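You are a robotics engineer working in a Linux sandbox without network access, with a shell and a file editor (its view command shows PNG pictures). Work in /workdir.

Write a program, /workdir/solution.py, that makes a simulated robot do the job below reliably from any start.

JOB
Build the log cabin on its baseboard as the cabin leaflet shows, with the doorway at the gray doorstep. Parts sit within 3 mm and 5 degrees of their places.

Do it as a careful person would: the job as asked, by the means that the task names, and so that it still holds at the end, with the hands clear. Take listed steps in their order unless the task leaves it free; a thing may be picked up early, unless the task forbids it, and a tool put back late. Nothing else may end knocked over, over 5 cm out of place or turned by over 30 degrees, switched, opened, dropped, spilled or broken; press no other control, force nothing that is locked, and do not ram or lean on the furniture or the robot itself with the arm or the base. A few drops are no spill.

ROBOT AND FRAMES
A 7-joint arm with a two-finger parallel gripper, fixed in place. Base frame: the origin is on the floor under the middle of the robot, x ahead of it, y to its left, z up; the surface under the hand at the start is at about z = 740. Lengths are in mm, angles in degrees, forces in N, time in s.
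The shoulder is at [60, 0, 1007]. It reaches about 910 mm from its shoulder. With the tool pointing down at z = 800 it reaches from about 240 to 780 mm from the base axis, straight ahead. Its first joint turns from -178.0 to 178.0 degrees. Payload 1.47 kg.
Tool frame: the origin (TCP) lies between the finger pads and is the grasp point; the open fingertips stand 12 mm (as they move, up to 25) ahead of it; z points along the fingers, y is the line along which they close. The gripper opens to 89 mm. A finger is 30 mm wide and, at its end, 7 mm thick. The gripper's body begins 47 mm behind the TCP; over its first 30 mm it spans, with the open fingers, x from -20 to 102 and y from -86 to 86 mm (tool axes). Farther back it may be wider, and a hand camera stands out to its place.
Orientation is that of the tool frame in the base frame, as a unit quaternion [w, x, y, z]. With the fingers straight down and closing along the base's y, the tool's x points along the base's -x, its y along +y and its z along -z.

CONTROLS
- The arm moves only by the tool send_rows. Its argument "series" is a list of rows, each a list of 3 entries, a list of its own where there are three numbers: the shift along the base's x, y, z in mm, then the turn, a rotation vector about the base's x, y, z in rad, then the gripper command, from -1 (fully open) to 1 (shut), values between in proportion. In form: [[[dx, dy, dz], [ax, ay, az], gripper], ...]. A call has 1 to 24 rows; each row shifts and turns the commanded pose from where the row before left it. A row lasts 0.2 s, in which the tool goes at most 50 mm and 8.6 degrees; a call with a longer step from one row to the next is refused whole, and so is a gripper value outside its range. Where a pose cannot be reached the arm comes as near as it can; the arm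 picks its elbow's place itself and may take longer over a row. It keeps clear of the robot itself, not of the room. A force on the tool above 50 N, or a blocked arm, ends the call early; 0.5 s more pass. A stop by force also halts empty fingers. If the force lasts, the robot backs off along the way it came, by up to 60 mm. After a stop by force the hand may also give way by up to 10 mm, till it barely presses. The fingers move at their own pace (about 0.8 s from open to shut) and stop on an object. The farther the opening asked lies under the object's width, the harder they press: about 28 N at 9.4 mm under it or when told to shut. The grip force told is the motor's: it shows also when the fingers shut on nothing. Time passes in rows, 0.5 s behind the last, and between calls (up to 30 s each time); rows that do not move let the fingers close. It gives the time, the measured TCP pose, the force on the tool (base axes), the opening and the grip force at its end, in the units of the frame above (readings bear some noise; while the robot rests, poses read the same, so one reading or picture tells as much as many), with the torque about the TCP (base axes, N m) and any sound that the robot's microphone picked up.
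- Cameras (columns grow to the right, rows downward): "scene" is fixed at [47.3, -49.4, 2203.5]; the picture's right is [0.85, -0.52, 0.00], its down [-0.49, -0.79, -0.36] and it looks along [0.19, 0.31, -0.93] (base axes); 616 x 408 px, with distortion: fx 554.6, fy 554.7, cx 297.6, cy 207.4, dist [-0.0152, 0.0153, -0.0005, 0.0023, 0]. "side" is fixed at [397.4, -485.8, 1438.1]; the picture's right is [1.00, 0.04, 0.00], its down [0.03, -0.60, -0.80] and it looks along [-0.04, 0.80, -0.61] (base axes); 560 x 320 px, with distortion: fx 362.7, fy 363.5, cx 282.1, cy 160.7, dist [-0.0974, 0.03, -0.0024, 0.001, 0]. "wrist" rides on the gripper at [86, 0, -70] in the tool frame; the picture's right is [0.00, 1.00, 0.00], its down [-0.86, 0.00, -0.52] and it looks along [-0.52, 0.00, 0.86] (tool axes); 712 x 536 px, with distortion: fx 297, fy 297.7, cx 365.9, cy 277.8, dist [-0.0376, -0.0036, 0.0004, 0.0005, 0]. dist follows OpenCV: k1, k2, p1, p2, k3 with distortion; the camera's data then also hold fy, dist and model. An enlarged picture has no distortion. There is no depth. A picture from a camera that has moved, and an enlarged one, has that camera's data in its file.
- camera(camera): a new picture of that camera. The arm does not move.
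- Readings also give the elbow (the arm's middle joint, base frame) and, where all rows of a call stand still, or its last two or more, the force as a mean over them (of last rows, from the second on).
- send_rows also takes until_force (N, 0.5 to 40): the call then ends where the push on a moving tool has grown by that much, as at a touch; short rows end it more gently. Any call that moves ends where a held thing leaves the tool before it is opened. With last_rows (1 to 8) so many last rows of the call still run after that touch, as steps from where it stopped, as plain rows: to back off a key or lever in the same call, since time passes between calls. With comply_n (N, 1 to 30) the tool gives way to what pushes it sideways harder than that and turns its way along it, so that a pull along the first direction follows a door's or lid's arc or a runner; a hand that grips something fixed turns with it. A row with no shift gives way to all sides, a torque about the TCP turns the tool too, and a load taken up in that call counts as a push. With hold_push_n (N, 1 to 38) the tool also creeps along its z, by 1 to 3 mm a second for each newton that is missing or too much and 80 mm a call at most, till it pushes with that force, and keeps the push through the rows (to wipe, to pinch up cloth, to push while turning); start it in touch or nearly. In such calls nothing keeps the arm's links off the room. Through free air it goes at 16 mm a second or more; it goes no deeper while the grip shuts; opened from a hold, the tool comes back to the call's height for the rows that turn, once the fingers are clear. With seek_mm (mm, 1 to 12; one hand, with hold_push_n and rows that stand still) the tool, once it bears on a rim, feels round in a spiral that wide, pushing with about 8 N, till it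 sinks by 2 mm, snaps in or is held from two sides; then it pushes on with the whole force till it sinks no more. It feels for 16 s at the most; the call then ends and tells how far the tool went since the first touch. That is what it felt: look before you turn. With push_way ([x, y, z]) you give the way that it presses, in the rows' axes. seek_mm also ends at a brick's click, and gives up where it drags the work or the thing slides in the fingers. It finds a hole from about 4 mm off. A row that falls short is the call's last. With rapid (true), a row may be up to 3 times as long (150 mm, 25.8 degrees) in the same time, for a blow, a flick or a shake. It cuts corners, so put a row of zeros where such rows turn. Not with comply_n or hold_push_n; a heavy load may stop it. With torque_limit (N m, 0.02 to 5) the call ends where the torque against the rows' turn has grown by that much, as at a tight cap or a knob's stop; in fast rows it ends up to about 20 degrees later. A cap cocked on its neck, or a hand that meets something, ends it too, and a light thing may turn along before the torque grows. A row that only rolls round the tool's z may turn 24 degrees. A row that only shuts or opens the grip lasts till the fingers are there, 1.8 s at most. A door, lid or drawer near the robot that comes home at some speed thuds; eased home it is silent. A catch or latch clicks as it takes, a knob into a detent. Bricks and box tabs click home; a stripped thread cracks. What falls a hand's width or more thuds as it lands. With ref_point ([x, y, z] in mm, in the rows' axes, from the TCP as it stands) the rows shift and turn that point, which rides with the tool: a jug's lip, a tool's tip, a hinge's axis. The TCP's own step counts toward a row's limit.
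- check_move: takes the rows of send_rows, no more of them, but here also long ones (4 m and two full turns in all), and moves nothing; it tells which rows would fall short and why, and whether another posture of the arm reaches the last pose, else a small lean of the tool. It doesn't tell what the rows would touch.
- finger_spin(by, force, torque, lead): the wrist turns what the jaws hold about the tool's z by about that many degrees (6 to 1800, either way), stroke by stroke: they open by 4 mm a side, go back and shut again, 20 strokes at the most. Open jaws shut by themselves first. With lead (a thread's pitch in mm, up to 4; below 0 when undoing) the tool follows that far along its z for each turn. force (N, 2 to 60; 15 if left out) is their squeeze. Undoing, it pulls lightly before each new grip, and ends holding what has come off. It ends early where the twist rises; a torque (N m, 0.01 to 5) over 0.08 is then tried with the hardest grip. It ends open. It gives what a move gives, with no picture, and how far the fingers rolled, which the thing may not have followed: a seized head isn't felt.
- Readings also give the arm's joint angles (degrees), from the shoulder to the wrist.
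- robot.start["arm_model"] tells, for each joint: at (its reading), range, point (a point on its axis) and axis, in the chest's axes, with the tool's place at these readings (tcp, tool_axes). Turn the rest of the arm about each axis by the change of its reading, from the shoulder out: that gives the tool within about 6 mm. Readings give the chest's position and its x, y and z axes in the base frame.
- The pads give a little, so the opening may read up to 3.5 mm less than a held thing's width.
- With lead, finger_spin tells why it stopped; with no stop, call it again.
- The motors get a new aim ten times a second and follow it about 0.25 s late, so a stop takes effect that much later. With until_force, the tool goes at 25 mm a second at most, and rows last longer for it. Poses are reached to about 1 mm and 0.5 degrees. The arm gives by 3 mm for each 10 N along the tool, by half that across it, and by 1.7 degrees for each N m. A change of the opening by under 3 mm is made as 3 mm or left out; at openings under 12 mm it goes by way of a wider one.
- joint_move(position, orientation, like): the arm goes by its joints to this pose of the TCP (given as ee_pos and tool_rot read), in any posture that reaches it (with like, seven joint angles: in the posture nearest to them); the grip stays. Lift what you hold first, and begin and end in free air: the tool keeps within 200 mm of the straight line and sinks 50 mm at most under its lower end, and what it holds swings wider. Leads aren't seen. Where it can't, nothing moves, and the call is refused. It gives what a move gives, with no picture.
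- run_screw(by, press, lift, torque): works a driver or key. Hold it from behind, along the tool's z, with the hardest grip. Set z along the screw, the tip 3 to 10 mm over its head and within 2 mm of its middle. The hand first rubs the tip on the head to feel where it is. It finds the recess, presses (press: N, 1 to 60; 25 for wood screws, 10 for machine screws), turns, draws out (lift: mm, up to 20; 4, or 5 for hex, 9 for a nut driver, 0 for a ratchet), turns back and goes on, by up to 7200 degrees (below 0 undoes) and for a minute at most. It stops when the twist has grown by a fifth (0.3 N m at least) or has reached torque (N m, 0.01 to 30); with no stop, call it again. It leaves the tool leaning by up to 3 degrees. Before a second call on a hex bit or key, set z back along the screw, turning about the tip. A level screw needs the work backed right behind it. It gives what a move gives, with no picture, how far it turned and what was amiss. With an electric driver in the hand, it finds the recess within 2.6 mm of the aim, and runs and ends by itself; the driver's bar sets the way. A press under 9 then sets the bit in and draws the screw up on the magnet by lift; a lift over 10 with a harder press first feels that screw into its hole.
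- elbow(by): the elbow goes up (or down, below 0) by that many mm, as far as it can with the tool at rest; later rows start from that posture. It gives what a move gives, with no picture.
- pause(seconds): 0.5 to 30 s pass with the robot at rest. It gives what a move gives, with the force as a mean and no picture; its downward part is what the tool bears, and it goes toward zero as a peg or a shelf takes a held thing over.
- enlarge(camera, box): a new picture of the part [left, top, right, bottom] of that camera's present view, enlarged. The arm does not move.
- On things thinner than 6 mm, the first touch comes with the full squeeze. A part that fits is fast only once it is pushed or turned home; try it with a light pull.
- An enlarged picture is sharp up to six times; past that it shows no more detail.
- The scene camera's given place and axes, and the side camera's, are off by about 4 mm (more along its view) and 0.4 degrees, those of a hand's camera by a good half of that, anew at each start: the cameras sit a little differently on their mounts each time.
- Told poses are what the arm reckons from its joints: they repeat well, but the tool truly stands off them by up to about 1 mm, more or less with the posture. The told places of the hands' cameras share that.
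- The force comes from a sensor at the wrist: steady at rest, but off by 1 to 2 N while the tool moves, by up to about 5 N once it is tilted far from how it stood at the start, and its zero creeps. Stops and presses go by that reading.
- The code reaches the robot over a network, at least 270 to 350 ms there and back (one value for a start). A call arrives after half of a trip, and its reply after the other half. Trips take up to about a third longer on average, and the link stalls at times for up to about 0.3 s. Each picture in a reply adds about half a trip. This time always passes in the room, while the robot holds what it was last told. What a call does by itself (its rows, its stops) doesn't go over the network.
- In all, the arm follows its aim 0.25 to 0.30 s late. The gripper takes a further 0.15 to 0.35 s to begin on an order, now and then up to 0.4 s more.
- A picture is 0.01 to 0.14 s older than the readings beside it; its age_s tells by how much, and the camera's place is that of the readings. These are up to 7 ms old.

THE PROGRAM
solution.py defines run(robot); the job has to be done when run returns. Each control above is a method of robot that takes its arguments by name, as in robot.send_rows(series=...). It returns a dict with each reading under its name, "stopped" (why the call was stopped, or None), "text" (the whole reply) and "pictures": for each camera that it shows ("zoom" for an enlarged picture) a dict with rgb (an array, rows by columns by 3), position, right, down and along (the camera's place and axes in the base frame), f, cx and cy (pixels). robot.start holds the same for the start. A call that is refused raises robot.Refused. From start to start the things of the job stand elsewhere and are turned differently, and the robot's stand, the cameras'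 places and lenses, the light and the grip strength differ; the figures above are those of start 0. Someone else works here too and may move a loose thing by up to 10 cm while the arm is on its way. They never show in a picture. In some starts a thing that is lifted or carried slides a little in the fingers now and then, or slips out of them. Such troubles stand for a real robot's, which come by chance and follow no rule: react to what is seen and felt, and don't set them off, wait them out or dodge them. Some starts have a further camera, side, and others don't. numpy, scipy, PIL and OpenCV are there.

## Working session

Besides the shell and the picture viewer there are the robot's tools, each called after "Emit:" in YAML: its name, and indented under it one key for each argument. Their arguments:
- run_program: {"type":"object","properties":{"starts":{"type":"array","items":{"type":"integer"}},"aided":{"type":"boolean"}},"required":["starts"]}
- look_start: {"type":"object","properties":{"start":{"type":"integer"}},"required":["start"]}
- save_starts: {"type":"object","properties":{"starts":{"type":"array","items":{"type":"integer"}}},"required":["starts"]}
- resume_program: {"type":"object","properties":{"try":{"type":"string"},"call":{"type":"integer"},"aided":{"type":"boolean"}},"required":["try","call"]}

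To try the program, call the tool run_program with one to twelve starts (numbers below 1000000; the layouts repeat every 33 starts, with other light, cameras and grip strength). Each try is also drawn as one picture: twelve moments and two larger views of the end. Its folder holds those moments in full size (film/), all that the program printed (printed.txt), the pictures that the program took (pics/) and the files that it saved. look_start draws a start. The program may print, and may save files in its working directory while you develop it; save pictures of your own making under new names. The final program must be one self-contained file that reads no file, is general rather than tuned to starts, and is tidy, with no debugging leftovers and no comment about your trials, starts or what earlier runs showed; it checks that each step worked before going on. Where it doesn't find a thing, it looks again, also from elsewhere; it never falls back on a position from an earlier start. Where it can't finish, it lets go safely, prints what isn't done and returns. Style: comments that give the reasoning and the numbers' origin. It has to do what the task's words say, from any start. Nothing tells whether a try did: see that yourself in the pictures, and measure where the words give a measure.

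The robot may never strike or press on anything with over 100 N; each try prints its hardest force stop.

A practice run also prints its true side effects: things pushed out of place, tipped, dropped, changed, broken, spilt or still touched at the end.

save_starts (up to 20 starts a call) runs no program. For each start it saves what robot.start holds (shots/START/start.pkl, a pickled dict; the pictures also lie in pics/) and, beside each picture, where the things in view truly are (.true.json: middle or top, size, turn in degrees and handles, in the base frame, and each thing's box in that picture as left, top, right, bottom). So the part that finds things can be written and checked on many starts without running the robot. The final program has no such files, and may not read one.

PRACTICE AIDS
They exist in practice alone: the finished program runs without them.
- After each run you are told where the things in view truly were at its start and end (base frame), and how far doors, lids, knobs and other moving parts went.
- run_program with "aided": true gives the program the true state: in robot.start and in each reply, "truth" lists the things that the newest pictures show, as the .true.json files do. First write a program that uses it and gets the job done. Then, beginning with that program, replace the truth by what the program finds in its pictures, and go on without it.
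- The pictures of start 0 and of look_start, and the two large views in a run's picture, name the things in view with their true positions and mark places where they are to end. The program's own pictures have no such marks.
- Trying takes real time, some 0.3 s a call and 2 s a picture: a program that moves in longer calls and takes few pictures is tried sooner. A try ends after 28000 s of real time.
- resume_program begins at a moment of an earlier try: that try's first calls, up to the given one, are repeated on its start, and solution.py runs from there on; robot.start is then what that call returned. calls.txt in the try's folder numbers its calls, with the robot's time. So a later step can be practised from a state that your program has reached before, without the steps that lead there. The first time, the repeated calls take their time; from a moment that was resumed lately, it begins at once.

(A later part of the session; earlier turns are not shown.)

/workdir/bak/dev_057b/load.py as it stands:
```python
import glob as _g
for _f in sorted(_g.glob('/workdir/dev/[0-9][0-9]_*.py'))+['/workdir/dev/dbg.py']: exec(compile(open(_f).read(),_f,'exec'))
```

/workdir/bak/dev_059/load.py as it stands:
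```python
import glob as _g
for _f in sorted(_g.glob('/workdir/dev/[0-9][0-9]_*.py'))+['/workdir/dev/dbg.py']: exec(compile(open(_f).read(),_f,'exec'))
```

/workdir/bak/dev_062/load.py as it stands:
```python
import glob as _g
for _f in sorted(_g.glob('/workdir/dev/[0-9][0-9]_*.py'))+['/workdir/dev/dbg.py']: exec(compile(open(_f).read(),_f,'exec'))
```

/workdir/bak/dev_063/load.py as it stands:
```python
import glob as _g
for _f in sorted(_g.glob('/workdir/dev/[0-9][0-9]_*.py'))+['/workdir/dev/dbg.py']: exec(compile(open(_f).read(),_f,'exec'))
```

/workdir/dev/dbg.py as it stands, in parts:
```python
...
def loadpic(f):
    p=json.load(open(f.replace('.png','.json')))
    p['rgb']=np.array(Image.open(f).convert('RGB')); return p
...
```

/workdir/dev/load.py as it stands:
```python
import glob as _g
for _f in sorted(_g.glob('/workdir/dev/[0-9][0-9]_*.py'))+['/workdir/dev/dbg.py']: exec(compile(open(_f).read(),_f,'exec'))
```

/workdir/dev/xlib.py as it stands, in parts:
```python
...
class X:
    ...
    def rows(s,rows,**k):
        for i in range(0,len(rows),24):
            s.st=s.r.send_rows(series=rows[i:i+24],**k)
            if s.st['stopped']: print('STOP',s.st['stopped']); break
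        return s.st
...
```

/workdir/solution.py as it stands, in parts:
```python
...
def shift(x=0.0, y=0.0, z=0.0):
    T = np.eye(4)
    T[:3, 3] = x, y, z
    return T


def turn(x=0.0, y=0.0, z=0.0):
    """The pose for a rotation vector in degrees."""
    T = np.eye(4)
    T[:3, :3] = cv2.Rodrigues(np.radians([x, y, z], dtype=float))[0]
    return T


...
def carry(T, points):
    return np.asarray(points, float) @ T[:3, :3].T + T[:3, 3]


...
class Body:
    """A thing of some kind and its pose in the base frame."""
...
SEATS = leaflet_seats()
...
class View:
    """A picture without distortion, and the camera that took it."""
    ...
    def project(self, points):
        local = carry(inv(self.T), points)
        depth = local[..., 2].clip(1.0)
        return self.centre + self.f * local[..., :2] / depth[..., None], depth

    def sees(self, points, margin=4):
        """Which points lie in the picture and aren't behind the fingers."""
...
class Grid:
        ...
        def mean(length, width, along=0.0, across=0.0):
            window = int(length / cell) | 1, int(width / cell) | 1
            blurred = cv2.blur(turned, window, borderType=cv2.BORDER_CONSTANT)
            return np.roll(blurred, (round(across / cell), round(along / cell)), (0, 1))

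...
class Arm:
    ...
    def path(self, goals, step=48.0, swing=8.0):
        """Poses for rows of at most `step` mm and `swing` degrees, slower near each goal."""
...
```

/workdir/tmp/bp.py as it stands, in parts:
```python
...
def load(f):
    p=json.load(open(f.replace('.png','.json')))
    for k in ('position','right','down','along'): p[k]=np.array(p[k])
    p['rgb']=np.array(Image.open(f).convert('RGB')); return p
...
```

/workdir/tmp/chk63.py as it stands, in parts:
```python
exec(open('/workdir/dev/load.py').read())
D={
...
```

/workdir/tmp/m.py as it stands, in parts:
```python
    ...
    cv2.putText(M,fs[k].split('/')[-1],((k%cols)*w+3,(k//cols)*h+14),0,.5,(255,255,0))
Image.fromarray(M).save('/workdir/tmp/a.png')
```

View /workdir/runs/063_start172/film.png

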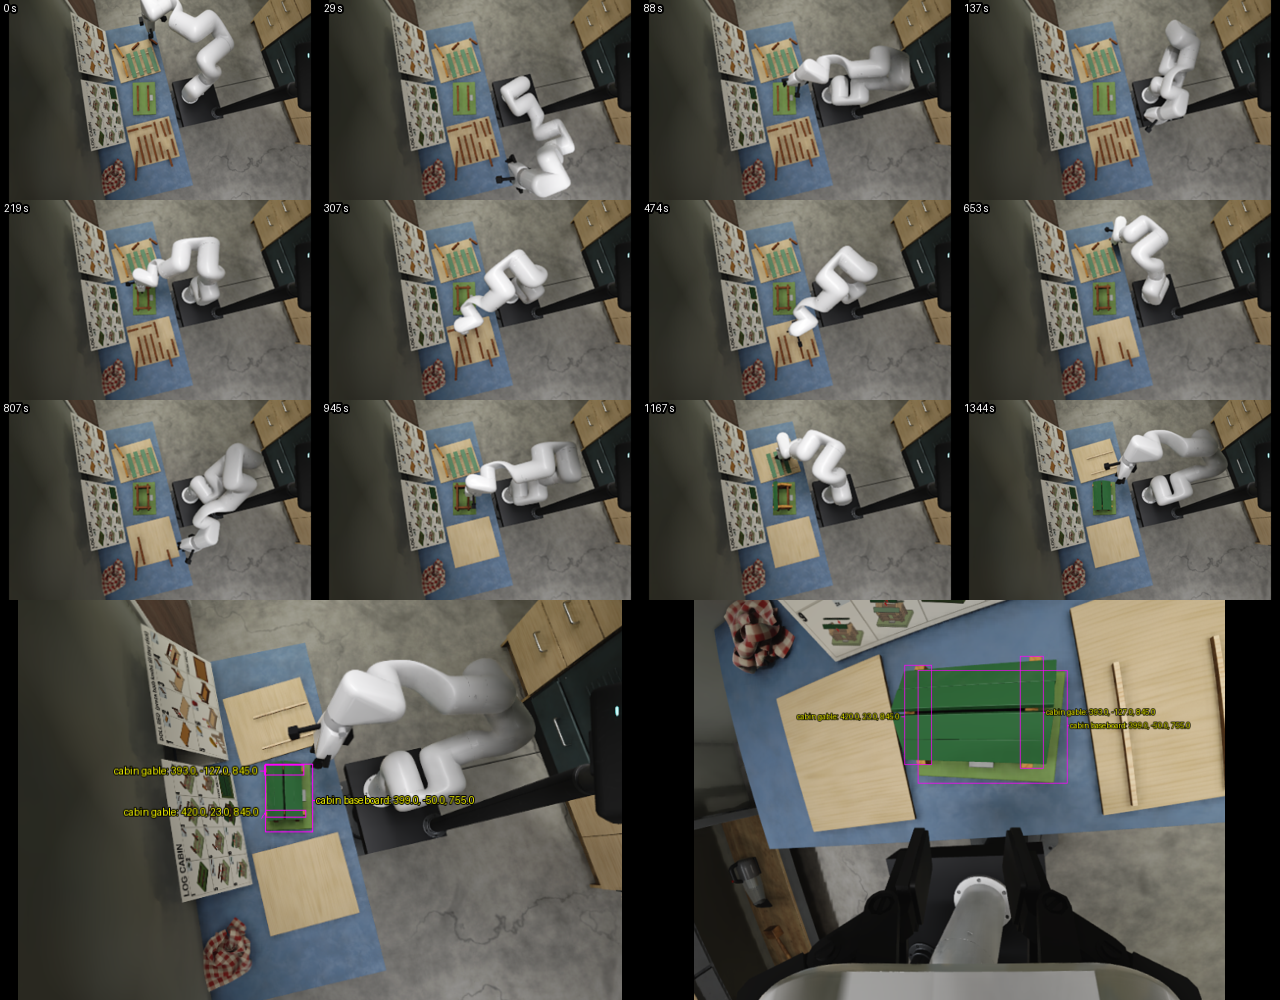

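```bash
cd /workdir; cat > tmp/fd.py <<'E'
exec(open('/workdir/dev/load.py').read())
import glob,json,os
B=shift(399,-50,761)@turn(z=-100)@shift(y=8.1)
seat=[q for q in SEATS if q.name=='left doorway log of course 4'][0]
body=Body('door',B@seat.T); rows=[]
for f in sorted(glob.glob('/workdir/runs/063_start172/pics/*_zoom.png'),key=lambda f:int(os.path.basename(f).split('_')[0])):
    n=int(os.path.basename(f).split('_')[0])
    if not 480<n<700: continue
    v=View(loadpic(f),30)
    if v.sees(body.points).all():
        s=carry(inv(B),v.eye); rows.append((s[1]/s[2],n,f,v))
rows.sort(key=lambda r:r[0]); ims=[]
for _,n,f,v in rows[:4]:
    im=cv2.imread(f); px=v.project(body.points)[0]
    cv2.polylines(im,[cv2.convexHull(px.round().astype(np.int32))],True,(0,255,255),1)
    c=px.mean(0).astype(int); im=cv2.copyMakeBorder(im,150,150,200,200,0)[c[1]:c[1]+300,c[0]:c[0]+400]
    im=cv2.resize((255*(im/255)**0.7).astype('u1'),None,fx=1.6,fy=1.6); cv2.putText(im,str(n),(5,20),0,0.7,(0,255,255),2); ims.append(im)
cv2.imwrite('/workdir/tmp/a.png',np.vstack([np.hstack(ims[:2]),np.hstack(ims[2:])]))
E
python3 tmp/fd.py; cat runs/063_start*/printed.txt | sort | uniq -c | sort -rn; cmp solution.py runs/063_start183/solution.py && echo same
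```

```text
     12 The cabin is built; each part was seen in its seat.
      1 With 4 parts to go: stopped in row 9: the held thing left the tool; the commanded pose is now the measured one.
      1 With 3 parts to go: stopped in row 4: the held thing left the tool; the commanded pose is now the measured one.
      1 With 20 parts to go: the end log isn't where it was seen.
      1 With 20 parts to go: stopped in row 4: the held thing left the tool; the commanded pose is now the measured one.
      1 With 2 parts to go: stopped in row 4: the held thing left the tool; the commanded pose is now the measured one.
      1 With 17 parts to go: the doorway log has slid in the fingers.
      1 With 16 parts to go: stopped in row 10: the held thing left the tool; the commanded pose is now the measured one.
      1 With 14 parts to go: the end log isn't where it was seen.
      1 With 14 parts to go: the end log has slid in the fingers.
      1 With 12 parts to go: the doorway log has slid in the fingers.
      1 With 11 parts to go: stopped in row 7: the held thing left the tool; the commanded pose is now the measured one.
      1 With 1 parts to go: the roof slat slipped out.
same
```

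View /workdir/tmp/a.png

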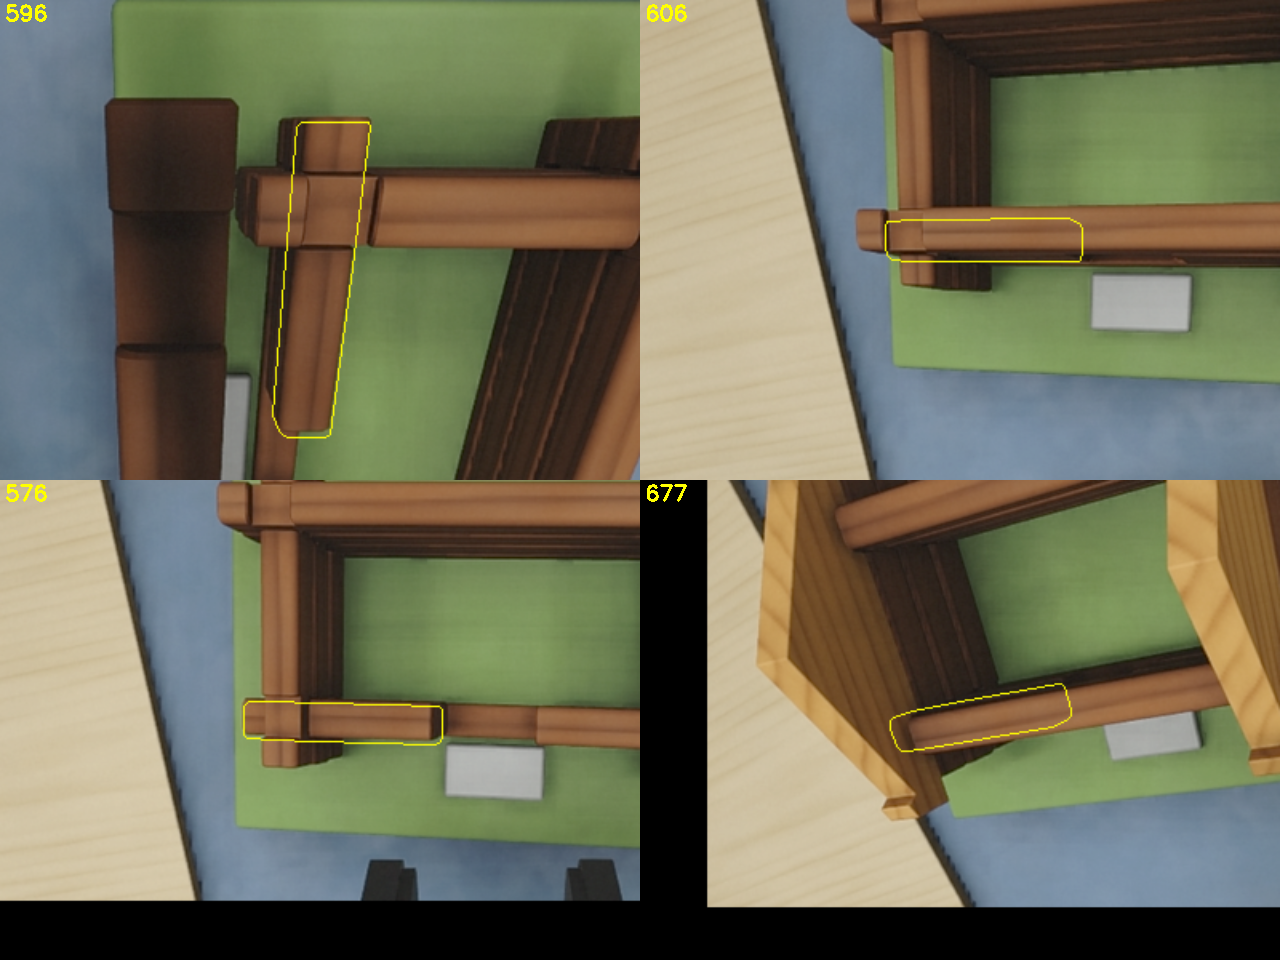

